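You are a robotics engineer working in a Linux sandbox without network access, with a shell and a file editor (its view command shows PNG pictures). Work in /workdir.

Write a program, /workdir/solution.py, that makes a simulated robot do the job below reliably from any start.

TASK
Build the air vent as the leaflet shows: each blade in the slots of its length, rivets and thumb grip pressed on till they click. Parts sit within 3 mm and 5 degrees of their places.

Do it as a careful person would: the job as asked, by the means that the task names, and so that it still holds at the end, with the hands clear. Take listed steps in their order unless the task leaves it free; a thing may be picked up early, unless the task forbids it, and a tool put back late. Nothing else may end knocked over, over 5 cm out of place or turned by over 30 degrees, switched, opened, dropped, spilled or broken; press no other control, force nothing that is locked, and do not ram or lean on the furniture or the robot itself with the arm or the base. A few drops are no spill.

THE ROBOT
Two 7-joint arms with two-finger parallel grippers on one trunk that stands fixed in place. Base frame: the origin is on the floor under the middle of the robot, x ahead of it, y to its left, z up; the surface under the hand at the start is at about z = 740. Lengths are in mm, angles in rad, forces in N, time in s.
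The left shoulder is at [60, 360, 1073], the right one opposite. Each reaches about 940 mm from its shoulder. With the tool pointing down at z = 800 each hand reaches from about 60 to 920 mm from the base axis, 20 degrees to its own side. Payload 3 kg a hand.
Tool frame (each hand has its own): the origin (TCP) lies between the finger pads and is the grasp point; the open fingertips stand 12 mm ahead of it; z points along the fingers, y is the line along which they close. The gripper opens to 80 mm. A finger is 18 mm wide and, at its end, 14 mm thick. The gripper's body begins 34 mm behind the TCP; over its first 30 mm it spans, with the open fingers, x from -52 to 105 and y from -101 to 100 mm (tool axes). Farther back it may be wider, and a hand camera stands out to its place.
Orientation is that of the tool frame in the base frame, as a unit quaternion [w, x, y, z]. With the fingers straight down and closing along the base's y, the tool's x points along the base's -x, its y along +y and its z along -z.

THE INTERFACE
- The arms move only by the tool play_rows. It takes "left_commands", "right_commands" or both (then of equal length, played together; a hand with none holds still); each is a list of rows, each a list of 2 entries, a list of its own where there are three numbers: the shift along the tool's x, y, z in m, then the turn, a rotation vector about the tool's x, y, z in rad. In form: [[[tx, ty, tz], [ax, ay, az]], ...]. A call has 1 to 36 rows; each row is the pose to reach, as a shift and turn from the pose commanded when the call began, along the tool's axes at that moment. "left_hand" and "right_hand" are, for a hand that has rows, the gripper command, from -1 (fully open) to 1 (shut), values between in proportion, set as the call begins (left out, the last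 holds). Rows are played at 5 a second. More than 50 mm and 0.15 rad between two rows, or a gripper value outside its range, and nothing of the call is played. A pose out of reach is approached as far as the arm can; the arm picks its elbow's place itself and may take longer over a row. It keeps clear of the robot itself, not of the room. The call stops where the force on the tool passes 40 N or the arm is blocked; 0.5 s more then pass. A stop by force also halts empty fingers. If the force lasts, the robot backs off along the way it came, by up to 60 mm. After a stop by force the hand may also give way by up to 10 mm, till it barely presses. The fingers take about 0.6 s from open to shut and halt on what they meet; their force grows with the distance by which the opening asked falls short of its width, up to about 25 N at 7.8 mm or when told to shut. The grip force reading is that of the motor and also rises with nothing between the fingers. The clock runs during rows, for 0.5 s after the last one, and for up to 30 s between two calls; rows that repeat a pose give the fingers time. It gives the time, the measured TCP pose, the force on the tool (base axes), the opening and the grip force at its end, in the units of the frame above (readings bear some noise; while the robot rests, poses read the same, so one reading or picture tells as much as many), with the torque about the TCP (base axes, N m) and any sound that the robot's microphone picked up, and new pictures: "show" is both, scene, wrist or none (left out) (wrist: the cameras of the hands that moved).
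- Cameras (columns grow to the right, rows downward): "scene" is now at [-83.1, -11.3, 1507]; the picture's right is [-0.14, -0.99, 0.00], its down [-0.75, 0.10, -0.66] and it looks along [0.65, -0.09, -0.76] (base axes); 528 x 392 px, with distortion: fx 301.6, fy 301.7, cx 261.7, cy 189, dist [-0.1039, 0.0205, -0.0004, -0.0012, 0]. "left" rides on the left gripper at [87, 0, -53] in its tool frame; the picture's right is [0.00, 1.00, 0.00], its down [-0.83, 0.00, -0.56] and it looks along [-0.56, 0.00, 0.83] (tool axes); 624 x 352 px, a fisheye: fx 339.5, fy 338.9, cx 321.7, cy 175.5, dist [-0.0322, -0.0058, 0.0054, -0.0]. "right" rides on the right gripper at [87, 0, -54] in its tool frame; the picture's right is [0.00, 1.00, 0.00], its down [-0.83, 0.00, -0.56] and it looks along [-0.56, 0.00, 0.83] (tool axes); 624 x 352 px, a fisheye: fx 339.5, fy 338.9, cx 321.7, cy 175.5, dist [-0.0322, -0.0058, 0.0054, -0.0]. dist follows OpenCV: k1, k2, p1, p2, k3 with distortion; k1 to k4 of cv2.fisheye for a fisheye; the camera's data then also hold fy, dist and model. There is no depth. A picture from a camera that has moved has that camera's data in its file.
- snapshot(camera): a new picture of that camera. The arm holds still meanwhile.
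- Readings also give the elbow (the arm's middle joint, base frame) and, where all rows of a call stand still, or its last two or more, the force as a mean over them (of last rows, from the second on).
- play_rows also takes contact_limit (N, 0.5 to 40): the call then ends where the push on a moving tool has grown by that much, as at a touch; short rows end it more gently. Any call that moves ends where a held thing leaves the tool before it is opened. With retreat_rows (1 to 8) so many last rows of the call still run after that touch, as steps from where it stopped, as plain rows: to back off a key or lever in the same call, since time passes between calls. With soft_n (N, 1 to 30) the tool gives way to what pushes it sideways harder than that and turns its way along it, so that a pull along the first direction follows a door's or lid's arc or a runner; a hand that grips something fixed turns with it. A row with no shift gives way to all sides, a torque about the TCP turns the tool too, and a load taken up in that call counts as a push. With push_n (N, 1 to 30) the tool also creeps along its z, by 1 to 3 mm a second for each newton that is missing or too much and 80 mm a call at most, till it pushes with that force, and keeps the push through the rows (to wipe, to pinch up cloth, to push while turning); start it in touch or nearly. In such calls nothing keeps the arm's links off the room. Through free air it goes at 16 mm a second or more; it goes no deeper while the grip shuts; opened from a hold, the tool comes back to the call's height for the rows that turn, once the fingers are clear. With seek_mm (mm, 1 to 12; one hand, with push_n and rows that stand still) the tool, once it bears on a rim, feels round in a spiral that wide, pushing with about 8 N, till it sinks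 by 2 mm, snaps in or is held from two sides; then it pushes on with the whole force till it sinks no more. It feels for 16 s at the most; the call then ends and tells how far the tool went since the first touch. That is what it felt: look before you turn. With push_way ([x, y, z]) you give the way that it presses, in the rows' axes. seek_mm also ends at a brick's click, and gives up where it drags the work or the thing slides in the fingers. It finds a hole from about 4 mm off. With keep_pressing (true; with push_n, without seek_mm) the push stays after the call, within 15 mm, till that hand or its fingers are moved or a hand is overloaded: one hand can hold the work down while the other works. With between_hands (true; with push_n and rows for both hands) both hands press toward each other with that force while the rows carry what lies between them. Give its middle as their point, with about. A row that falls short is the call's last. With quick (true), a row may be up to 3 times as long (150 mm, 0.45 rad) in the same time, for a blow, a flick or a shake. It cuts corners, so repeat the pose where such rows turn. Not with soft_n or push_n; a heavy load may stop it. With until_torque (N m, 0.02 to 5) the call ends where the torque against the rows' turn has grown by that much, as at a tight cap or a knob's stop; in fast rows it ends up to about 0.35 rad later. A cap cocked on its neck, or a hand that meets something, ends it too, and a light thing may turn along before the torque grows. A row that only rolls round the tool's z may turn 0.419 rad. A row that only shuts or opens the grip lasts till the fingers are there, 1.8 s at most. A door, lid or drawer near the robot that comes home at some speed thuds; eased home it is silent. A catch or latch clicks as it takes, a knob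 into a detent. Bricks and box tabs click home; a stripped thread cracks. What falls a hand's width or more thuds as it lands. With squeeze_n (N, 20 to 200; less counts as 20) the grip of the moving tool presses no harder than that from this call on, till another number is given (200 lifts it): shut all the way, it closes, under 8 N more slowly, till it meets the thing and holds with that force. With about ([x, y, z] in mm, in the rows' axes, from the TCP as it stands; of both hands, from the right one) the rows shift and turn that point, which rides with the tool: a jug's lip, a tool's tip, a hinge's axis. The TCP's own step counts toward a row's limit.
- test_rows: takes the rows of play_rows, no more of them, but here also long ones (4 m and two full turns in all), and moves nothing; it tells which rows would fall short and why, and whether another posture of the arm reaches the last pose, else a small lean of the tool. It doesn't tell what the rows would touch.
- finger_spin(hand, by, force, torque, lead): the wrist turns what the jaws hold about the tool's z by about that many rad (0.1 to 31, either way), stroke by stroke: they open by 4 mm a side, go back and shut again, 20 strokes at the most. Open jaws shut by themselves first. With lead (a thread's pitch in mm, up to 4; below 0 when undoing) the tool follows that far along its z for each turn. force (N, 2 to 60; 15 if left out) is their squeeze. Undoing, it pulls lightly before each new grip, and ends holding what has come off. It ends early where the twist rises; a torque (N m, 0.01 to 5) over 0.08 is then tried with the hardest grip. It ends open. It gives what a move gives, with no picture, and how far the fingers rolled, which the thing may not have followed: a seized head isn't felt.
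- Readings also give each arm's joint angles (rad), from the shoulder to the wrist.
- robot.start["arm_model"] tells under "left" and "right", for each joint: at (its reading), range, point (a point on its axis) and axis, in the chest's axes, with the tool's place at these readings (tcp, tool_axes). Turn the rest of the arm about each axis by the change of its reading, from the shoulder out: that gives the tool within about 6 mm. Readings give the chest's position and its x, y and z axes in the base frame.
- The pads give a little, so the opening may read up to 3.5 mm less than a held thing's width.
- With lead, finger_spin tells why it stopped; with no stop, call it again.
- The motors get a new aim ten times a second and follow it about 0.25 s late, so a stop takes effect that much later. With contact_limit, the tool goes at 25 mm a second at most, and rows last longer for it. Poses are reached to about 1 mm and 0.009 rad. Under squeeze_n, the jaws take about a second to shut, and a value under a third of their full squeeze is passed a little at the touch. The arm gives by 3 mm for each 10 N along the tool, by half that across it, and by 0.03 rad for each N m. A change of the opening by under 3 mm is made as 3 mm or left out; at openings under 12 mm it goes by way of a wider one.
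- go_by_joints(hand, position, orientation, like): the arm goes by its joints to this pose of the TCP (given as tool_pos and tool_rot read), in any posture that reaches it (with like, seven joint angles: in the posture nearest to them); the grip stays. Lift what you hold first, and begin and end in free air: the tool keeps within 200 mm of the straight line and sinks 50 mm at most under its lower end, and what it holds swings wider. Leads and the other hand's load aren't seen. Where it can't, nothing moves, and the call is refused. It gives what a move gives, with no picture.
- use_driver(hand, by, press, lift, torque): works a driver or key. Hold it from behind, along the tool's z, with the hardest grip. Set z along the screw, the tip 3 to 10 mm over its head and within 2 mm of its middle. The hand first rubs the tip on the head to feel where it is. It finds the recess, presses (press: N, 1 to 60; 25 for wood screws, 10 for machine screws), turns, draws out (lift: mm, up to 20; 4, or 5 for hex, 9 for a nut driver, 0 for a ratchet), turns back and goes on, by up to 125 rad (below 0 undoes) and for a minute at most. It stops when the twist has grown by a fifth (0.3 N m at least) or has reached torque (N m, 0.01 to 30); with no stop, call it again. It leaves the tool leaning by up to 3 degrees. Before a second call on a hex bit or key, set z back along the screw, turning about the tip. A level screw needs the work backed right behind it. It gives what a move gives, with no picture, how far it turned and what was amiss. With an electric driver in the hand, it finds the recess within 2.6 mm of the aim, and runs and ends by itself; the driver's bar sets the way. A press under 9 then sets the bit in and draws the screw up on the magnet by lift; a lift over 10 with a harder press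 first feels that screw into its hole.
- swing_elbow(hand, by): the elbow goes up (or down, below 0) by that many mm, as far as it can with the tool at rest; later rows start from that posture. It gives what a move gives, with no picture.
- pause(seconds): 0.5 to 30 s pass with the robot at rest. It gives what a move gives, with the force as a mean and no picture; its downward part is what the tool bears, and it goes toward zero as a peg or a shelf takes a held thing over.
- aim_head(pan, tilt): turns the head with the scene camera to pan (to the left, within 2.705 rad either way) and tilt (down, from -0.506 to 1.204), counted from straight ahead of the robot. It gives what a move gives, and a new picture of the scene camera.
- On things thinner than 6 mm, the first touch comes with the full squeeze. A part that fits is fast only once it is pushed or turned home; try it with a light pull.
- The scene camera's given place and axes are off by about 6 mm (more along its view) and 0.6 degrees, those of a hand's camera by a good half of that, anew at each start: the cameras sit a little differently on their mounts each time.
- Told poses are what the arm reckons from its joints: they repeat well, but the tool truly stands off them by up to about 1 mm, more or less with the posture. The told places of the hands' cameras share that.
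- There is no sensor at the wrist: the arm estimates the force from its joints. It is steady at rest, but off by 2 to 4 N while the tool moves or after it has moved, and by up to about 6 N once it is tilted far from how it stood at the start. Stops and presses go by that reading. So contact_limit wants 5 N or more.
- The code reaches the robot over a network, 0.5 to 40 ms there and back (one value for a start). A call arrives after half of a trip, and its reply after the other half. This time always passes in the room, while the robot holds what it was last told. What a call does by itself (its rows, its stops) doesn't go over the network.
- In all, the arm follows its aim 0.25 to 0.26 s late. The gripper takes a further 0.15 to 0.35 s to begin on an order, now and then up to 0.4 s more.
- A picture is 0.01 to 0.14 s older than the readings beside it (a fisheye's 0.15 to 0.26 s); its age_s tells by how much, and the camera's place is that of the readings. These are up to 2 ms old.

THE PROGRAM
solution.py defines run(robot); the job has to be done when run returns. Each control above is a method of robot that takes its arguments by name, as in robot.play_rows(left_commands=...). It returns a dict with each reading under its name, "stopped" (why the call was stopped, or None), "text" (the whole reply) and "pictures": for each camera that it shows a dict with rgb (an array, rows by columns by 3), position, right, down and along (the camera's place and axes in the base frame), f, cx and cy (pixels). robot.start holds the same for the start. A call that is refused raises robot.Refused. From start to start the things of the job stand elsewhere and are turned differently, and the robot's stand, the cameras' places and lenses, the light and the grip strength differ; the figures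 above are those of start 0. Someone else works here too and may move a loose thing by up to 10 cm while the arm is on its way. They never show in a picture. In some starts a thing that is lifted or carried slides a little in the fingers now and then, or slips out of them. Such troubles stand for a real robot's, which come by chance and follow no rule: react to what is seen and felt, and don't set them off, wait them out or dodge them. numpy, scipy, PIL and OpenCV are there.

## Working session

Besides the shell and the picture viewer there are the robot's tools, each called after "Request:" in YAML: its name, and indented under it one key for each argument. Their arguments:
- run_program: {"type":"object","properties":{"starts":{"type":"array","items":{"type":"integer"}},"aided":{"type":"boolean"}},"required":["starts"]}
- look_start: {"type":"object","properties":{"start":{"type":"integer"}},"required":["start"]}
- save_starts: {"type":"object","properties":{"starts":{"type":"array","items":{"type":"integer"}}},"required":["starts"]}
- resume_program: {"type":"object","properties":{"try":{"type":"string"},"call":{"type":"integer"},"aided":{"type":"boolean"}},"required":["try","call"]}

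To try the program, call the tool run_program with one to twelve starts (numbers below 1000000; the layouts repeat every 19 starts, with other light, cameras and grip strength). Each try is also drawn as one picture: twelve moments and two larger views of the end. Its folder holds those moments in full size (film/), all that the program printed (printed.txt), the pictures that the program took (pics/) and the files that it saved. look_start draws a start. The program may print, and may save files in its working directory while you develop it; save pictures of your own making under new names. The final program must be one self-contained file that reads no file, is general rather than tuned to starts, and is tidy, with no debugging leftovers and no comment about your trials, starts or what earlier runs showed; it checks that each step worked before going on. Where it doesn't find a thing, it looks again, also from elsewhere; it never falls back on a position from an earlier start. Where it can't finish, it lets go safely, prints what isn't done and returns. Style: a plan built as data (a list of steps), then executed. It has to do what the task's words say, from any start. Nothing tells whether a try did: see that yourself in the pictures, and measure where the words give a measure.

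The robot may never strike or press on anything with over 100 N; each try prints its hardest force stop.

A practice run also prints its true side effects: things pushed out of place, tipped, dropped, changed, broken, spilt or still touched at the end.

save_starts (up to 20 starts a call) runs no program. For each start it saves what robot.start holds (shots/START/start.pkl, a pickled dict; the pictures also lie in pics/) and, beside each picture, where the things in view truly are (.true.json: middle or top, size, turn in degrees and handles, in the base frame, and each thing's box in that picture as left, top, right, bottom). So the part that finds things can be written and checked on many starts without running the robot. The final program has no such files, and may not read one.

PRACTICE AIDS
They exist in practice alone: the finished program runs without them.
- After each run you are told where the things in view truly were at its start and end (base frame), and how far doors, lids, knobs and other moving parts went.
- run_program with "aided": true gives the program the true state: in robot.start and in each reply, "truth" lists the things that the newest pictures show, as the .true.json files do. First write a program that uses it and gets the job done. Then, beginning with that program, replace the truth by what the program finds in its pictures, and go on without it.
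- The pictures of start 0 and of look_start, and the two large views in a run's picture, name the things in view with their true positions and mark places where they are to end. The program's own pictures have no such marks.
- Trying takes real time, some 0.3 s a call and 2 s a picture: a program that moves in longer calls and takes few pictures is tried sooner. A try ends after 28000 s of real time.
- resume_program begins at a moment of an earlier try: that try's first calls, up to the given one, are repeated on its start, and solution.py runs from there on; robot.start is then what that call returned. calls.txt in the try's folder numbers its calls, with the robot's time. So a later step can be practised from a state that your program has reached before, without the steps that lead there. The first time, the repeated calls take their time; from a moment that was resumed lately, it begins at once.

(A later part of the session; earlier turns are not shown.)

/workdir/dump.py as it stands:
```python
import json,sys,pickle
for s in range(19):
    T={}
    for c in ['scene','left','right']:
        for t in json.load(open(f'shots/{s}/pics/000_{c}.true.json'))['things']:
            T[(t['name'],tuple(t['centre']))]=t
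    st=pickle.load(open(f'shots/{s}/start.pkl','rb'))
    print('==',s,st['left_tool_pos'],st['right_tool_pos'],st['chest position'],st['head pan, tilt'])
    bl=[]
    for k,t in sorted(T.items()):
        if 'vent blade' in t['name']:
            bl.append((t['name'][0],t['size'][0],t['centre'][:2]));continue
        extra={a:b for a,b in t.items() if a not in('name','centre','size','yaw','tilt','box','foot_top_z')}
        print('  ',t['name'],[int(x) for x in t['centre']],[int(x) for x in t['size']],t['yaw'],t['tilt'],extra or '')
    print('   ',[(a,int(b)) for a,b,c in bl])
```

```bash
cd /workdir && cat dev/vis.py dev/t4.py dev/t7.py dev/t9.py dev/sheet.py dev/e1.py; nproc; free -g
```

```text
import numpy as np, cv2, json, glob
from PIL import Image
from scipy.spatial.transform import Rotation as Rot
def load(f):
    d=json.load(open(f[:-4]+'.json')); d['rgb']=np.array(Image.open(f).convert('RGB')); return d
class Cam:
    def __init__(s,d,dp=(0,0,0),dw=(0,0,0)):
        s.rgb=d['rgb']; R=np.array([d['right'],d['down'],d['along']],float).T
        u,_,vt=np.linalg.svd(R); R=u@vt
        s.p=np.array(d['position'],float)+R@np.array(dp,float); s.R=R@Rot.from_rotvec(dw).as_matrix()
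        s.fx,s.fy,s.cx,s.cy=d['f'],d['fy'],d['cx'],d['cy']; s.k=np.array(d['dist']); s.fish=d['model']=='fisheye'
    def proj(s,P):
        q=(np.asarray(P,float)-s.p)@s.R
        x,y,z=q[...,0],q[...,1],q[...,2]
        r=np.hypot(x,y)+1e-12; t=np.arctan2(r,z); t2=t*t
        td=t*(1+t2*(s.k[0]+t2*(s.k[1]+t2*(s.k[2]+t2*s.k[3]))))
        return np.stack([s.fx*td*x/r+s.cx,s.fy*td*y/r+s.cy],-1)
    def ray(s,uv):
        uv=np.asarray(uv,float); a=(uv[...,0]-s.cx)/s.fx; b=(uv[...,1]-s.cy)/s.fy
        td=np.hypot(a,b)+1e-12; t=td.copy()
        for _ in range(8):
            t2=t*t; t=td/(1+t2*(s.k[0]+t2*(s.k[1]+t2*(s.k[2]+t2*s.k[3]))))
        return np.stack([np.sin(t)*a/td,np.sin(t)*b/td,np.cos(t)],-1)@s.R.T
    def hit(s,uv,z):
        d=s.ray(uv); return s.p+d*((z-s.p[2])/d[...,2])[...,None]
    def plane(s,o,ex,ey,xr,yr,res,img=None):
        xs=np.arange(xr[0],xr[1]+1e-9,res); ys=np.arange(yr[1],yr[0]-1e-9,-res)
        P=np.array(o,float)+xs[None,:,None]*np.array(ex)+ys[:,None,None]*np.array(ey)
        uv=s.proj(P).astype(np.float32)
        return cv2.remap(s.rgb if img is None else img,uv[...,0],uv[...,1],cv2.INTER_CUBIC)
def grid(im,xr,yr,res,step=5):
    im=im.copy(); o=im.copy()
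    for x in np.arange(np.ceil(xr[0]/step)*step,xr[1],step):
        c=int(round((x-xr[0])/res)); cv2.line(im,(c,0),(c,im.shape[0]),(255,255,0) if x%(2*step)==0 else (0,255,255),1)
    for y in np.arange(np.ceil(yr[0]/step)*step,yr[1],step):
        c=int(round((yr[1]-y)/res)); cv2.line(im,(0,c),(im.shape[1],c),(255,255,0) if y%(2*step)==0 else (0,255,255),1)
    im=cv2.addWeighted(im,0.25,o,0.75,0)
    for x in np.arange(np.ceil(xr[0]/step/2)*step*2,xr[1],step*2):
        cv2.putText(im,'%g'%x,(int((x-xr[0])/res)+2,12),0,0.4,(255,255,0))
    for y in np.arange(np.ceil(yr[0]/step/2)*step*2,yr[1],step*2):
        cv2.putText(im,'%g'%y,(2,int((yr[1]-y)/res)-2),0,0.4,(255,255,0))
    return im
def save(im,f): Image.fromarray(im).save(f)
def tile(ims,cols):
    h=max(i.shape[0] for i in ims);w=max(i.shape[1] for i in ims)
    o=np.zeros((h*((len(ims)+cols-1)//cols),w*cols,3),np.uint8)
    for k,i in enumerate(ims):
        if i.ndim==2: i=np.dstack([i]*3)
        o[h*(k//cols):h*(k//cols)+i.shape[0],w*(k%cols):w*(k%cols)+i.shape[1]]=i
    return o
from scipy.optimize import least_squares
from scipy.ndimage import map_coordinates, gaussian_filter
def seg(a,b,out,step=2.0,trim=0.8):
    a=np.array(a,float);b=np.array(b,float);L=np.linalg.norm(b-a)
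    return a,b,np.array(out,float),trim
def sample(segs,counts=None,step=2.0):
    P=[];T=[];O=[];cs=[]
    for i,(a,b,o,trim) in enumerate(segs):
        L=np.linalg.norm(b-a); n=counts[i] if counts is not None else max(1,int(round((L-2*trim)/step)))
        cs.append(n); t=(b-a)/L
        s=trim+(np.arange(n)+.5)/n*(L-2*trim)
        P.append(a+s[:,None]*t);T.append(np.tile(t,(n,1)));O.append(np.tile(o,(n,1)))
    return np.vstack(P),np.vstack(T),np.vstack(O),cs
def circle(c,r,sign,n=12,u=(1,0,0),v=(0,1,0)):
    c=np.array(c,float);u=np.array(u,float);v=np.array(v,float);o=[]
    for k in range(n):
        a=2*np.pi*k/n; d=np.cos(a)*u+np.sin(a)*v; t=-np.sin(a)*u+np.cos(a)*v
        o.append((c+r*d-0.1*t,c+r*d+0.1*t,sign*d,0.))
    return o
def measure(cam,img,P,T,O,rng,minc=3.,signed=True):
    uv=cam.proj(P); t=cam.proj(P+0.1*T)-uv; t/=np.linalg.norm(t,axis=1,keepdims=True)+1e-12
    n=np.stack([-t[:,1],t[:,0]],1); o=cam.proj(P+0.1*O)-uv
    n*=np.sign((n*o).sum(1)+1e-12)[:,None]
    s=np.arange(-rng-1,rng+1.01,0.25)
    v=0
    for k in(-1,0,1):
        q=uv[:,None,:]+s[None,:,None]*n[:,None,:]+k*t[:,None,:]
        v=v+map_coordinates(img,[q[...,1],q[...,0]],order=1,mode='nearest')/3
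    g=(v[:,:-4]-v[:,4:]); ss=s[2:-2]
    if not signed: g=abs(g)
    pk=(g[:,1:-1]>=g[:,:-2])&(g[:,1:-1]>g[:,2:])
    sc=np.where(pk,g[:,1:-1]*np.exp(-0.5*(ss[1:-1]/rng)**2),-1)
    i=sc.argmax(1)+1; r=np.arange(len(P))
    a,b,c=g[r,i-1],g[r,i],g[r,i+1]
    d=ss[i]+0.25*np.clip(0.5*(a-c)/(a-2*b+c-1e-9),-1,1)
    H,W=img.shape
    ok=(sc.max(1)>0)&(b>minc)&(uv[:,0]>3)&(uv[:,0]<W-4)&(uv[:,1]>3)&(uv[:,1]<H-4)
    return uv+d[:,None]*n,n,ok,b
def fingermask(uv):
    return (uv[:,1]>262)&(abs(abs(uv[:,0]-312)-190)<85)
import sys; sys.path.insert(0,'/workdir/dev')
from vis import *
np.set_printoptions(suppress=True,linewidth=200,precision=3)
fs=sorted(glob.glob('runs/004_start0/pics/*right.png'))[1:]
D=[load(f) for f in fs[:10]]
G=[gaussian_filter(d['rgb'].astype(float).mean(2),0.6) for d in D]
names='a slope yin yout aout slotw slotend pitch hx hy hr fa fy fz'.split()
g0=np.array([72,0.2,76,83,90,4.8,81.3,20,81,74,2.9,96,89,-12])
def model(g):
    a,k,yin,yout,aout,sw,se,pt,hx,hy,hr,fa,fy,fz=g; S=[];tag=[]
    def add(s,t): S.extend(s); tag.extend([t]*len(s))
    for s in(-1,1):
        ys=[-yin]+[y*pt+e*sw/2 for y in range(-3,4) for e in(-1,1)]+[yin]
        for y0,y1 in zip(ys[::2],ys[1::2]): add([seg([s*(a+k*y0),y0,0],[s*(a+k*y1),y1,0],[-s,0,0],trim=1.5)],'in')
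        for j in range(-3,4):
            y=j*pt
            for e in(-1,1): add([seg([s*(a+k*y),y+e*sw/2,0],[s*(se+k*y),y+e*sw/2,0],[0,-e,0],trim=1.5)],'slot')
            add([seg([s*(se+k*y),y-sw/2,0],[s*(se+k*y),y+sw/2,0],[-s,0,0],trim=1)],'end')
        for e in(-1,1): add(circle([s*(hx+k*e*hy),e*hy,0],hr,-1),'hole')
        add([seg([-(a+k*s*yin),s*yin,0],[(a+k*s*yin),s*yin,0],[0,-s,0],trim=3)],'yin')
        add([seg([-(aout+k*s*yout),s*yout,0],[(aout+k*s*yout),s*yout,0],[0,s,0],trim=3)],'yout')
        add([seg([s*(aout-k*yout),-yout,0],[s*(aout+k*yout),yout,0],[s,0,0],trim=3)],'aout')
        add([seg([-(fa+k*s*fy),s*fy,fz],[(fa+k*s*fy),s*fy,fz],[0,s,0],trim=3)],'fy')
        add([seg([s*(fa-k*fy),-fy,fz],[s*(fa+k*fy),fy,fz],[s,0,0],trim=3)],'fa')
    return S,tag
S,tag=model(g0); _,_,_,cnt=sample(S); tags=np.repeat(tag,cnt)
NV=len(D)
def unpack(x): return x[:6],x[6:10],x[10:10+len(g0)],x[10+len(g0):].reshape(NV,3)
def world(x,i):
    c,f,g,e=unpack(x); P,T,O,_=sample(model(g)[0],cnt); R=Rot.from_rotvec([0,0,f[3]]).as_matrix()
    return P@R.T+f[:3],T@R.T,O@R.T
x=np.r_[np.zeros(6),597.6,-61.7,754,np.radians(-79.5),g0,np.zeros(NV*3)]
x[:6]=[0,0,-1,0,0.008,-0.006]
def cams(x):
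    c,f,g,e=unpack(x); C=[Cam(d,c[:3],c[3:]) for d in D]
    for k,cc in enumerate(C): cc.p=cc.p+e[k]
    return C
for it,rng in enumerate((10,6,4,3,2,2,2)):
    P,T,O=world(x,0); M=[]
    for cam,im in zip(cams(x),G):
        q,n,ok,b=measure(cam,im,P,T,O,rng); ok&=~fingermask(q)
        v=cam.p-P; hv=(v*O).sum(1)/v[:,2]
        ok&=~(np.isin(tags,['fa','fy'])&(hv<-0.25))
        ok&=~(np.isin(tags,['aout','yout'])&(hv>-0.55))
        if it<1: ok&=np.isin(tags,['fa','fy','aout','yout','hole'])
        M.append((q,n,ok))
    def res(x):
        P,_,_=world(x,0); c,f,g,e=unpack(x)
        return np.concatenate([((cam.proj(P[ok])-q[ok])*n[ok]).sum(1) for cam,(q,n,ok) in zip(cams(x),M)]+[e.ravel()*3,(g-g0)*(30 if it<2 else 0.1),[(g[7]-20)*300]])
    o=least_squares(res,x,loss='soft_l1',f_scale=0.4,max_nfev=25); x=o.x
    print(it,np.median(abs(o.fun)),len(o.fun))
c,f,g,e=unpack(x); print(c[:3],c[3:]*1000,f[:3],np.degrees(f[3])); print(dict(zip(names,g.round(2).tolist()))); print(e.T)
import pickle; pickle.dump((c,f,e),open('dev/cal0.pkl','wb'))
C=cams(x); R=Rot.from_rotvec([0,0,f[3]]).as_matrix()
ims=[]
for i,(sx,y) in ((5,(1,50)),(6,(1,-40)),(8,(-1,-40)),(9,(1,0))):
    xr=(-20,20);yr=(-40,40)
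    ims.append(grid(C[i].plane(f[:3]+R@[sx*(80+0.2*y),y,0],sx*R[:,0],R[:,1],xr,yr,0.1),xr,yr,0.1))
save(tile(ims,4),'pics/a.png')
P,T,O=world(x,0)
for i,(d,(q,n,ok)) in enumerate(zip(D,M)):
    def r(y): return ((Cam(d,y[:3],y[3:]).proj(P[ok])-q[ok])*n[ok]).sum(1)
    o=least_squares(r,c,loss='soft_l1',f_scale=0.4)
    print(i,ok.sum(),o.x[:3].round(2),(o.x[3:]*1000).round(1),np.median(abs(o.fun)).round(3),d['age_s'],d['position'])
import sys,pickle; sys.path.insert(0,'/workdir/dev')
from vis import *
np.set_printoptions(suppress=True,linewidth=200,precision=2)
NOM=np.array([[0,-.8264,-.563],[1,0,0],[0,-.563,.8264]])
def toolcam(d,c):
    e=dict(d); e.update(position=[86.6,0,-53.4],right=NOM[:,0],down=NOM[:,1],along=NOM[:,2]); return Cam(e,c[:3],c[3:])
names='xh y1 y2 zt xm tip iy0 iy1'.split()
g0=np.array([9,8.6,13.6,-3.5,9,13.3,0,0,0])
def model(g,w=80):
    xh,y1,y2,zt,xm,tip,sy1,iy0,iy1=g; S=[];tag=[];h=w/2
    for s in(-1,1):
        S+=[seg([xh,s*(h+y1),zt],[xh,s*(h+y1),tip],[0,-s,0],trim=1.5),seg([xh,s*(h+y1),zt],[-xh,s*(h+y1),zt],[0,-s,0],trim=2),
            seg([xh,s*(h+1),tip],[xh,s*(h+y1),tip],[0,0,1],trim=1),seg([xm,s*(h+y1),tip],[xm,s*(h+y2),tip],[0,0,1],trim=1),
            seg([xm,s*(h+y2),zt],[xm,s*(h+y2),tip],[0,s,0],trim=1.5),seg([-xh,s*(h+1),zt],[-xh,s*(h+y1),zt],[-1,0,0],trim=1.5)]
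        tag+=[1,2,3,4,5,6]
    return S,tag
S,tag=model(g0); P,T,O,cnt=sample(S,step=1.); tags=np.repeat(tag,cnt); signed=tags<3
D=[];
for s in range(19):
    st=pickle.load(open(f'shots/{s}/start.pkl','rb')); D+=[st['pictures'][h] for h in('left','right')]
G=[gaussian_filter(np.log(d['rgb'].astype(float).mean(2)+15)*60,0.7) for d in D]
C=np.zeros((len(D),6))
for i,(d,im) in enumerate(zip(D,G)):
    cam=toolcam(d,C[i]); best=(-1e9,)
    gy,gx=np.gradient(gaussian_filter(im,0.8))
    cs=np.array([[a,b,c] for a in np.arange(-6,6.1,.5) for b in np.arange(-7,7.1,.5) for c in np.arange(-6,6.1,1)])
    uv=cam.proj(P); t=cam.proj(P+.1*T)-uv; t/=np.linalg.norm(t,axis=1)[:,None]; n=np.stack([-t[:,1],t[:,0]],1); n*=np.sign((n*(cam.proj(P+.1*O)-uv)).sum(1))[:,None]
    q=np.round(cam.proj(P[None]-(cs@NOM.T)[:,None])).astype(int); u=q[...,0].clip(0,623); v=q[...,1].clip(0,351)
    g=-(gx[v,u]*n[:,0]+gy[v,u]*n[:,1]); sc=np.where(signed,np.clip(g,-8,8),0.5*np.clip(abs(g),0,8)).sum(1)
    C[i,:3]=cs[sc.argmax()]
g=g0.copy(); W=np.array([.4,.4,.4,200,200,200])*0.3
for it,rng in enumerate((4,3,2,2,1.5,1.5)):
    P,T,O,_=sample(model(g)[0],cnt); M=[]
    for c,d,im in zip(C,D,G):
        cam=toolcam(d,c); q,n,ok,b=measure(cam,im,P,T,O,rng); q2,n2,ok2,b2=measure(cam,im,P,T,O,rng,6,False)
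        M.append((np.where(signed[:,None],q,q2),n,np.where(signed,ok,ok2)))
    for rep in range(3):
        # Schur-style step
        A=np.zeros((len(g),len(g)));bb=np.zeros(len(g));keep=[]
        for c,d,(q,n,ok) in zip(C,D,M):
            def r(y): return ((toolcam(d,y[:6]).proj(sample(model(y[6:])[0],cnt)[0][ok])-q[ok])*n[ok]).sum(1)
            y=np.r_[c,g]; r0=r(y); J=np.stack([(r(y+1e-4*e)-r0)/1e-4 for e in np.eye(len(y))],1); w=1/(1+(r0/.4)**2)*0.2
            H=J.T@(J*w[:,None]); b=J.T@(r0*w); H[:6,:6]+=np.diag(W**2); b[:6]+=W**2*c
            Hi=np.linalg.inv(H[:6,:6]); A+=H[6:,6:]-H[6:,:6]@Hi@H[:6,6:]; bb+=b[6:]-H[6:,:6]@Hi@b[:6]; keep.append((Hi,H[:6,6:],b[:6],np.median(abs(r0))))
        dg=-np.linalg.solve(A+1e-3*np.eye(len(g)),bb); g+=dg
        for i,(Hi,B,b,_) in enumerate(keep): C[i]-=Hi@(b+B@dg)
    print(dict(zip(names[:6],g.round(2).tolist())),np.median([k[3] for k in keep]),max(k[3] for k in keep))
Cs=C*[1,1,1,1000,1000,1000]
print(Cs[:6]); print('mean',Cs.mean(0),'sd',Cs.std(0),'max',abs(Cs).max(0))
P,T,O,_=sample(model(g)[0],cnt)
for t in range(1,7):
    rr=np.concatenate([((toolcam(d,c).proj(P)-q)*n).sum(1)[ok&(tags==t)] for c,d,(q,n,ok) in zip(C,D,M)]); print(t,len(rr),np.median(rr).round(2),np.median(abs(rr)).round(2))
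ims=[]
for i in (0,1,2,5):
    c=toolcam(D[i],C[i]); im=cv2.resize(D[i]['rgb'][245:],None,fx=4,fy=4,interpolation=cv2.INTER_CUBIC); im=(255*(im/255.)**0.7).astype(np.uint8)
    for u in c.proj(P): cv2.circle(im,(int((u[0]+.5)*4),int((u[1]-245+.5)*4)),1,(255,0,0),-1)
    ims.append(np.hstack([im[:,520:880],im[:,1700:2060]]))
save(tile(ims,2),'pics/a.png')
import sys,pickle; sys.path.insert(0,'/workdir/dev')
from vis import *
np.set_printoptions(suppress=True,linewidth=200,precision=2)
def quat_R(q): return Rot.from_quat([q[1],q[2],q[3],q[0]]).as_matrix()
NOM=np.array([[0,-.8264,-.563],[1,0,0],[0,-.563,.8264]]); u,_,vt=np.linalg.svd(NOM); NOM=u@vt
rv=lambda w:Rot.from_rotvec(w).as_matrix()
src=open('dev/t4.py').read(); exec(src[src.index('def model(g)'):src.index('S,tag=model')].replace('def model','def fmodel'))
S,tag=fmodel(np.array([72,0.2,76,83.1,90.2,4.6,81.1,20,81,74,2.87,96.3,89.4,-12.2])); FP,FT,FO,cnt=sample(S); ftags=np.repeat(tag,cnt)
src=open('dev/t7.py').read(); exec(src[src.index('def model(g'):src.index('S,tag=model')])
g=np.array([9.4,8.4,13.5,-4.2,9.1,10.3,0,0,0]); S,tag=model(g); _,_,_,cnt=sample(S,step=1.); tags=np.repeat(tag,cnt); signed=tags<3
def toolcam(d,c):
    e=dict(d); e.update(position=[86.6,0,-53.4],right=NOM[:,0],down=NOM[:,1],along=NOM[:,2]); return Cam(e,c[:3],c[3:])
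sets=[]
for s in (0,1,3,11):
    fr,log,am=pickle.load(open(f'runs/007_start{s}/cal.pkl','rb'))
    for h in('right','left'):
        L=[(r,d) for hh,tag,r,d in log if hh==h and tag=='late']
        Ms=[(quat_R(r[h+'_tool_rot']).T@(Cam(d).p-r[h+'_tool_pos']),Rot.from_matrix(NOM.T@quat_R(r[h+'_tool_rot']).T@Cam(d).R).as_rotvec()) for r,d in L]
        mp=np.mean([m[0] for m in Ms],0); mR=NOM@rv(np.mean([m[1] for m in Ms],0))
        V=[]
        for r,d in L:
            c=Cam(d); R=c.R@mR.T; V.append(dict(d=d,p=c.p-R@mp,R=R,w=r[h+'_width'],im=gaussian_filter(d['rgb'].astype(float).mean(2),0.6),lg=gaussian_filter(np.log(d['rgb'].astype(float).mean(2)+15)*60,0.7)))
        d=L[0][1]; cam=toolcam(d,np.zeros(6)); P,T,O,_=sample(model(g)[0],cnt)
        gy,gx=np.gradient(gaussian_filter(V[0]['lg'],0.8))
        cs=np.array([[a,b,c] for a in np.arange(-6,6.1,.5) for b in np.arange(-7,7.1,.5) for c in np.arange(-8,8.1,1)])
        uv=cam.proj(P); t=cam.proj(P+.1*T)-uv; t/=np.linalg.norm(t,axis=1)[:,None]; n=np.stack([-t[:,1],t[:,0]],1); n*=np.sign((n*(cam.proj(P+.1*O)-uv)).sum(1))[:,None]
        q=np.round(cam.proj(P[None]-(cs@NOM.T)[:,None])).astype(int); u=q[...,0].clip(0,623); v=q[...,1].clip(0,351)
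        gg=-(gx[v,u]*n[:,0]+gy[v,u]*n[:,1]); sc=np.where(signed,np.clip(gg,-8,8),0.5*np.clip(abs(gg),0,8)).sum(1)
        x=np.r_[cs[sc.argmax()],0,0,0,fr['centre'][:2],754,np.radians(fr['yaw']),np.zeros(6*len(V))]
        sets.append(dict(s=s,h=h,V=V,x=x))
def wcam(v,c,e):
    t=toolcam(v['d'],c); R=rv(e[3:])@v['R']; t.p=v['p']+e[:3]+R@t.p; t.R=R@t.R; return t
def fw(x): R=rv([0,0,x[9]]); return FP@R.T+x[6:9],FT@R.T,FO@R.T
for it,rng in enumerate((8,5,3,2,2,2)):
    for st in sets:
        x=st['x']; P,T,O=fw(x)
        for k,v in enumerate(st['V']):
            cam=wcam(v,x[:6],x[10+6*k:16+6*k]); q,n,ok,b=measure(cam,v['im'],P,T,O,rng); ok&=~((q[:,1]>250)&(abs(q[:,0]-320)<280))
            vv=cam.p-P; hv=(vv*O).sum(1)/vv[:,2]; ok&=~(np.isin(ftags,['fa','fy'])&(hv<-0.25)); ok&=~(np.isin(ftags,['aout','yout'])&(hv>-0.55))
            if it<1: ok&=np.isin(ftags,['fa','fy','aout','yout','hole'])
            v['M']=(q,n,ok); P2,T2,O2,_=sample(model(g,v['w'])[0],cnt); cam=toolcam(v['d'],x[:6])
            q,n,ok,b=measure(cam,v['lg'],P2,T2,O2,min(rng,3)); q2,n2,ok2,b2=measure(cam,v['lg'],P2,T2,O2,min(rng,3),6,False)
            v['N']=(np.where(signed[:,None],q,q2),n,np.where(signed,ok,ok2))
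    for rep in range(2):
        A=np.zeros((6,6));bb=np.zeros(6);keep=[]
        for st in sets:
            x=st['x']; N=len(x); H=np.zeros((N+6,N+6)); b=np.zeros(N+6); med=[]
            for k,v in enumerate(st['V']):
                idx=np.r_[0:10,10+6*k:16+6*k,N:N+6]
                def r(y):
                    q,n,ok=v['M']; a=((wcam(v,y[:6],y[10:16]).proj(fw(y)[0][ok])-q[ok])*n[ok]).sum(1)
                    q,n,ok=v['N']; return np.r_[a,((toolcam(v['d'],y[:6]).proj(sample(model(np.r_[y[16:],0,0,0],v['w'])[0],cnt)[0][ok])-q[ok])*n[ok]).sum(1)]
                y=np.r_[x,g[:6]][idx]; r0=r(y); J=np.stack([(r(y+1e-5*e)-r0)/1e-5 for e in np.eye(len(y))],1); w=1/(1+(r0/(.2*rng))**2)*1.0
                H[np.ix_(idx,idx)]+=J.T@(J*w[:,None]); b[idx]+=J.T@(r0*w); med.append(np.median(abs(r0)))
            W=np.r_[[1/3]*3,[1/.005]*3,0,0,0,0,np.tile([1/.4]*3+[1/.0015]*3,len(st['V']))]**2
            H[:N,:N]+=np.diag(W); b[:N]+=W*x; Hi=np.linalg.inv(H[:N,:N]); A+=H[N:,N:]-H[N:,:N]@Hi@H[:N,N:]; bb+=b[N:]-H[N:,:N]@Hi@b[:N]; keep.append((Hi,H[:N,N:],b[:N])); st['med']=med
        dg=-np.linalg.solve(A+np.eye(6),bb); g[:6]+=dg
        for st,(Hi,B,b) in zip(sets,keep): st['x']=st['x']-Hi@(b+B@dg)
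    print(g[:6])
for st in sets:
    x=st['x']; e=x[10:].reshape(-1,6)*[1,1,1,1e3,1e3,1e3]
    print(st['s'],st['h'],x[:3],x[3:6]*1e3,x[6:9],np.degrees(x[9]).round(2),'sd',e.std(0),'max',abs(e).max(0),np.round(max(st['med']),2))
print(sets[0]['x'][10:].reshape(-1,6)*[1,1,1,1e3,1e3,1e3])
for t in range(1,7):
    rr=np.concatenate([((toolcam(v['d'],st['x'][:6]).proj(sample(model(g,v['w'])[0],cnt)[0])-v['N'][0])*v['N'][1]).sum(1)[v['N'][2]&(tags==t)] for st in sets for v in st['V']]); print(t,len(rr),np.median(rr).round(2),np.median(abs(rr)).round(2))
for t in sorted(set(ftags)):
    rr=np.concatenate([((wcam(v,st['x'][:6],st['x'][10+6*k:16+6*k]).proj(fw(st['x'])[0])-v['M'][0])*v['M'][1]).sum(1)[v['M'][2]&(ftags==t)] for st in sets for k,v in enumerate(st['V'])]); print(t,len(rr),np.median(rr).round(2),np.median(abs(rr)).round(2))
import sys,glob
from PIL import Image
def sheet(files,out,cols=2,scale=1.0,flip=False):
    ims=[Image.open(f).convert('RGB') for f in files]
    if flip: ims=[i.rotate(180) for i in ims]
    ims=[i.resize((int(i.width*scale),int(i.height*scale)),Image.BICUBIC) for i in ims]
    w=max(i.width for i in ims);h=max(i.height for i in ims)
    im=Image.new('RGB',(w*cols,h*((len(ims)+cols-1)//cols)))
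    for k,i in enumerate(ims): im.paste(i,(w*(k%cols),h*(k//cols)))
    im.save(out)
if __name__=='__main__':
    sheet(sys.argv[5:],sys.argv[1],int(sys.argv[2]),float(sys.argv[3]),int(sys.argv[4]))
def run(robot):
    np.set_printoptions(suppress=True,precision=3,linewidth=200)
    r=robot.start; chest=pose(r['chest position'],np.array(r['chest axes']).T)
    arms={h:Arm(r['arm_model'][h],chest) for h in('left','right')}
    def meas(r,h):
        q=r[h+'_tool_rot']; return pose(r[h+'_tool_pos'],Rotation.from_quat(q[1:]+q[:1]).as_matrix())
    def go(h,T):
        q,room=arms[h].solve([T]); x,y,z,w=Rotation.from_matrix(T[:3,:3]).as_quat()
        try: r=robot.go_by_joints(hand=h,position=T[:3,3].tolist(),orientation=[w,x,y,z],like=q[0].tolist())
        except robot.Refused as e: print('refused',e,room); return
        print(h,r['time_s'],'room',room.round(2),q[0].round(2),'dq',(np.array(r[h+'_joint angles'])-q[0]).round(2),step_between(T,meas(r,h))*[1,1,1,1e3,1e3,1e3],r['text'].split('head pan, tilt')[1].split('\n')[1:])
        return r
    go('left',tool_pose([420,400,1000],0))
    for p,yaw,pi in (([500,-300,900],0,0.7),([500,-300,900],3,-0.7),([350,-200,880],1.57,0),([550,0,880],1.57,-1.),([850,-420,880],-1.2,0),([500,-300,880],3.5,0),([860,-100,880],3,-0.3),([500,-300,880],0,0)):
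        r=go('right',tool_pose(p,yaw,pi)) or r
    r=go('right',tool_pose([330,-150,800],0))
    r=robot.play_rows(right_commands=[[[0,0,0.035],[0,0,0]]],right_hand=1)
    r=robot.play_rows(right_commands=[[[0,0,0.002*k],[0,0,0]] for k in range(1,12)],contact_limit=6); print(r['right_tool_pos'],r['right_ft_force'],r['text'].split('head pan, tilt')[1])
    r=robot.pause(seconds=1); print(r['right_tool_pos'],r['right_ft_force'])
    r=robot.play_rows(right_commands=[[[0,0,0],[0,0,0]]]*8,push_n=10); print(r['right_tool_pos'],r['right_ft_force'],r['text'].split('head pan, tilt')[1])
    r=robot.play_rows(right_commands=[[[0,0,0],[0,0,0]]]*8,push_n=25); print(r['right_tool_pos'],r['right_ft_force'],r['text'].split('head pan, tilt')[1])
    r=robot.play_rows(right_commands=[[[0,0,-0.02],[0,0,0]]]); print(r['right_tool_pos'],r['right_ft_force'])
    r=robot.play_rows(right_commands=[[[0,0,-0.04*k],[0,0,0]] for k in range(1,4)]); 
    r=robot.play_rows(right_commands=[[[-0.045*k,0,0],[0,0,0]] for k in range(1,2)]+[[[-0.045,-0.045*k,0],[0,0,0]] for k in range(1,22)]); print(r['right_tool_pos'],r['text'].split('head pan, tilt')[1])
2
               total        used        free      shared  buff/cache   available
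Mem:               3           0           3           0           0           3
Swap:              0           0           0
```

```bash
cd /workdir && python3 dump.py | head -60; ls runs/003_start0/pics runs/004_start0/pics | head -100
```

```text
== 0 [539.7, 133.4, 1042.5] [497.4, -315.3, 1028.2] [0.0, 0.2, 1073.1] [-0.14, 0.857]
   blade rack [506, 199, 748] [120, 186, 16] -112.0 0 
   keeper rail [324, -350, 744] [16, 166, 9] 171.0 0 
   keeper rail [578, -278, 744] [16, 166, 9] 126.0 0 
   push rivet [427, -264, 746] [13, 13, 24] -108.0 90 
   push rivet [506, -379, 746] [13, 13, 24] 79.0 90 
   push rivet [722, -284, 746] [13, 13, 24] -70.0 90 
   push rivet [781, -373, 746] [13, 13, 24] 31.0 90 
   red thumb grip [407, -90, 746] [26, 13, 16] 100.0 90 
   vent frame [598, -62, 750] [228, 178, 20] -80.0 0 
    [('b', 169), ('b', 145), ('b', 185), ('b', 137), ('b', 177), ('b', 153), ('s', 161)]
== 1 [609.4, 264.8, 998.5] [607.8, -296.9, 996.5] [-0.1, -0.0, 1073.1] [0.056, 0.894]
   keeper rail [537, -249, 744] [16, 166, 9] -104.0 0 
   keeper rail [572, -134, 744] [16, 166, 9] -113.0 0 
   push rivet [431, -164, 746] [13, 13, 24] -22.0 90 
   push rivet [468, -376, 746] [13, 13, 24] -122.0 90 
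   push rivet [689, -147, 746] [13, 13, 24] 100.0 90 
   push rivet [699, 17, 746] [13, 13, 24] -139.0 90 
   red thumb grip [680, -216, 746] [26, 13, 16] -60.0 90 
   rivet stand [620, -320, 750] [40, 144, 20] -90.0 0 
   vent frame [494, 15, 750] [228, 178, 20] -1.0 0 
    [('b', 169), ('b', 145), ('b', 185), ('b', 137), ('b', 177), ('b', 153), ('s', 161)]
== 2 [531.4, 202.7, 1026.2] [443.0, -262.8, 1081.2] [-0.0, 0.0, 1072.9] [-0.082, 0.976]
   blade rack [630, 215, 748] [120, 186, 16] -89.0 0 
   keeper rail [562, -283, 744] [16, 166, 9] -176.0 0 
   keeper rail [629, -477, 744] [16, 166, 9] 132.0 0 
   push rivet [392, -261, 746] [13, 13, 24] 39.0 90 
   push rivet [559, -73, 746] [13, 13, 24] 66.0 90 
   push rivet [695, -233, 746] [13, 13, 24] 98.0 90 
   push rivet [934, -408, 746] [13, 13, 24] 74.0 90 
   red thumb grip [693, -289, 746] [26, 13, 16] 40.0 90 
   vent frame [690, -69, 750] [228, 178, 20] -90.0 0 
    [('b', 169), ('b', 145), ('b', 185), ('b', 137), ('b', 177), ('b', 153), ('s', 161)]
== 3 [445.1, 284.3, 1053.4] [649.4, -136.2, 986.9] [0.0, 0.1, 1072.9] [0.119, 1.07]
   keeper rail [340, -249, 744] [16, 166, 9] -95.0 0 
   keeper rail [526, -108, 744] [16, 166, 9] 79.0 0 
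   push rivet [417, -161, 746] [13, 13, 24] 38.0 90 
   push rivet [623, 34, 746] [13, 13, 24] -157.0 90 
   push rivet [671, -160, 746] [13, 13, 24] 18.0 90 
   push rivet [790, -227, 746] [13, 13, 24] 80.0 90 
   red thumb grip [571, -177, 746] [26, 13, 16] -45.0 90 
   rivet stand [620, -270, 750] [40, 144, 20] -90.0 0 
   vent frame [418, 68, 750] [228, 178, 20] -5.0 0 
    [('b', 169), ('b', 145), ('b', 185), ('b', 137), ('b', 177), ('b', 153), ('s', 161)]
== 4 [520.9, 336.7, 1003.7] [588.8, -158.0, 1059.5] [-0.1, -0.1, 1073.1] [0.162, 0.939]
   blade rack [559, 382, 748] [120, 186, 16] -102.0 0 
   keeper rail [344, -100, 744] [16, 166, 9] -26.0 0 
   keeper rail [577, -102, 744] [16, 166, 9] -47.0 0 
   push rivet [519, -210, 746] [13, 13, 24] -71.0 90 
   push rivet [635, -293, 746] [13, 13, 24] -127.0 90 
   push rivet [676, -82, 746] [13, 13, 24] 162.0 90 
   push rivet [780, -238, 746] [13, 13, 24] -111.0 90 
   red thumb grip [458, -73, 746] [26, 13, 16] 143.0 90 
   vent frame [577, 116, 750] [228, 178, 20] 142.0 0 
    [('b', 169), ('b', 145), ('b', 185), ('b', 137), ('b', 177), ('b', 153), ('s', 161)]
== 5 [594.5, 307.7, 1060.2] [518.5, -128.7, 980.1] [-0.1, -0.1, 1072.9] [0.035, 0.906]
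   keeper rail [372, -48, 744] [16, 166, 9] -114.0 0 
   keeper rail [561, -166, 744] [16, 166, 9] 81.0 0 
   push rivet [416, -227, 746] [13, 13, 24] -86.0 90 
   push rivet [639, -232, 746] [13, 13, 24] 169.0 90 
runs/003_start0/pics:
000_left.json
000_left.png
000_right.json
000_right.png
000_scene.json
000_scene.png
003_left.json
003_left.png
006_left.json
006_left.png
008_left.json
008_left.png
010_left.json
010_left.png
012_left.json
012_left.png
015_left.json
015_left.png
017_left.json
017_left.png
019_left.json
019_left.png
021_left.json
021_left.png
024_left.json
024_left.png
026_left.json
026_left.png

runs/004_start0/pics:
000_left.json
000_left.png
000_right.json
000_right.png
000_scene.json
000_scene.png
004_right.json
004_right.png
006_right.json
006_right.png
008_right.json
008_right.png
011_right.json
011_right.png
013_right.json
013_right.png
016_right.json
016_right.png
018_right.json
018_right.png
020_right.json
020_right.png
022_right.json
022_right.png
026_right.json
026_right.png
030_right.json
030_right.png
032_right.json
032_right.png
035_right.json
035_right.png
037_right.json
037_right.png
039_right.json
039_right.png
042_right.json
042_right.png
044_right.json
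044_right.png
046_right.json
046_right.png
049_right.json
049_right.png
052_right.json
052_right.png
054_right.json
054_right.png
058_right.json
058_right.png
```

View /workdir/start0/pics/000_scene.png

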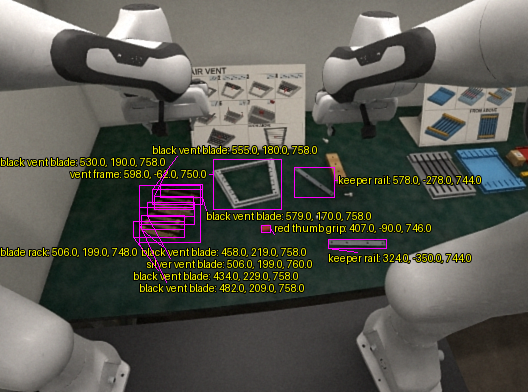

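```bash
cd /workdir && python3 dev/sheet.py pics/a.png 3 1.0 0 $(ls runs/003_start0/pics/*_left.png | tail -11) && python3 dev/sheet.py pics/b.png 3 1.0 0 $(ls runs/004_start0/pics/*_right.png | tail -12)
```

```text
(no output)
```

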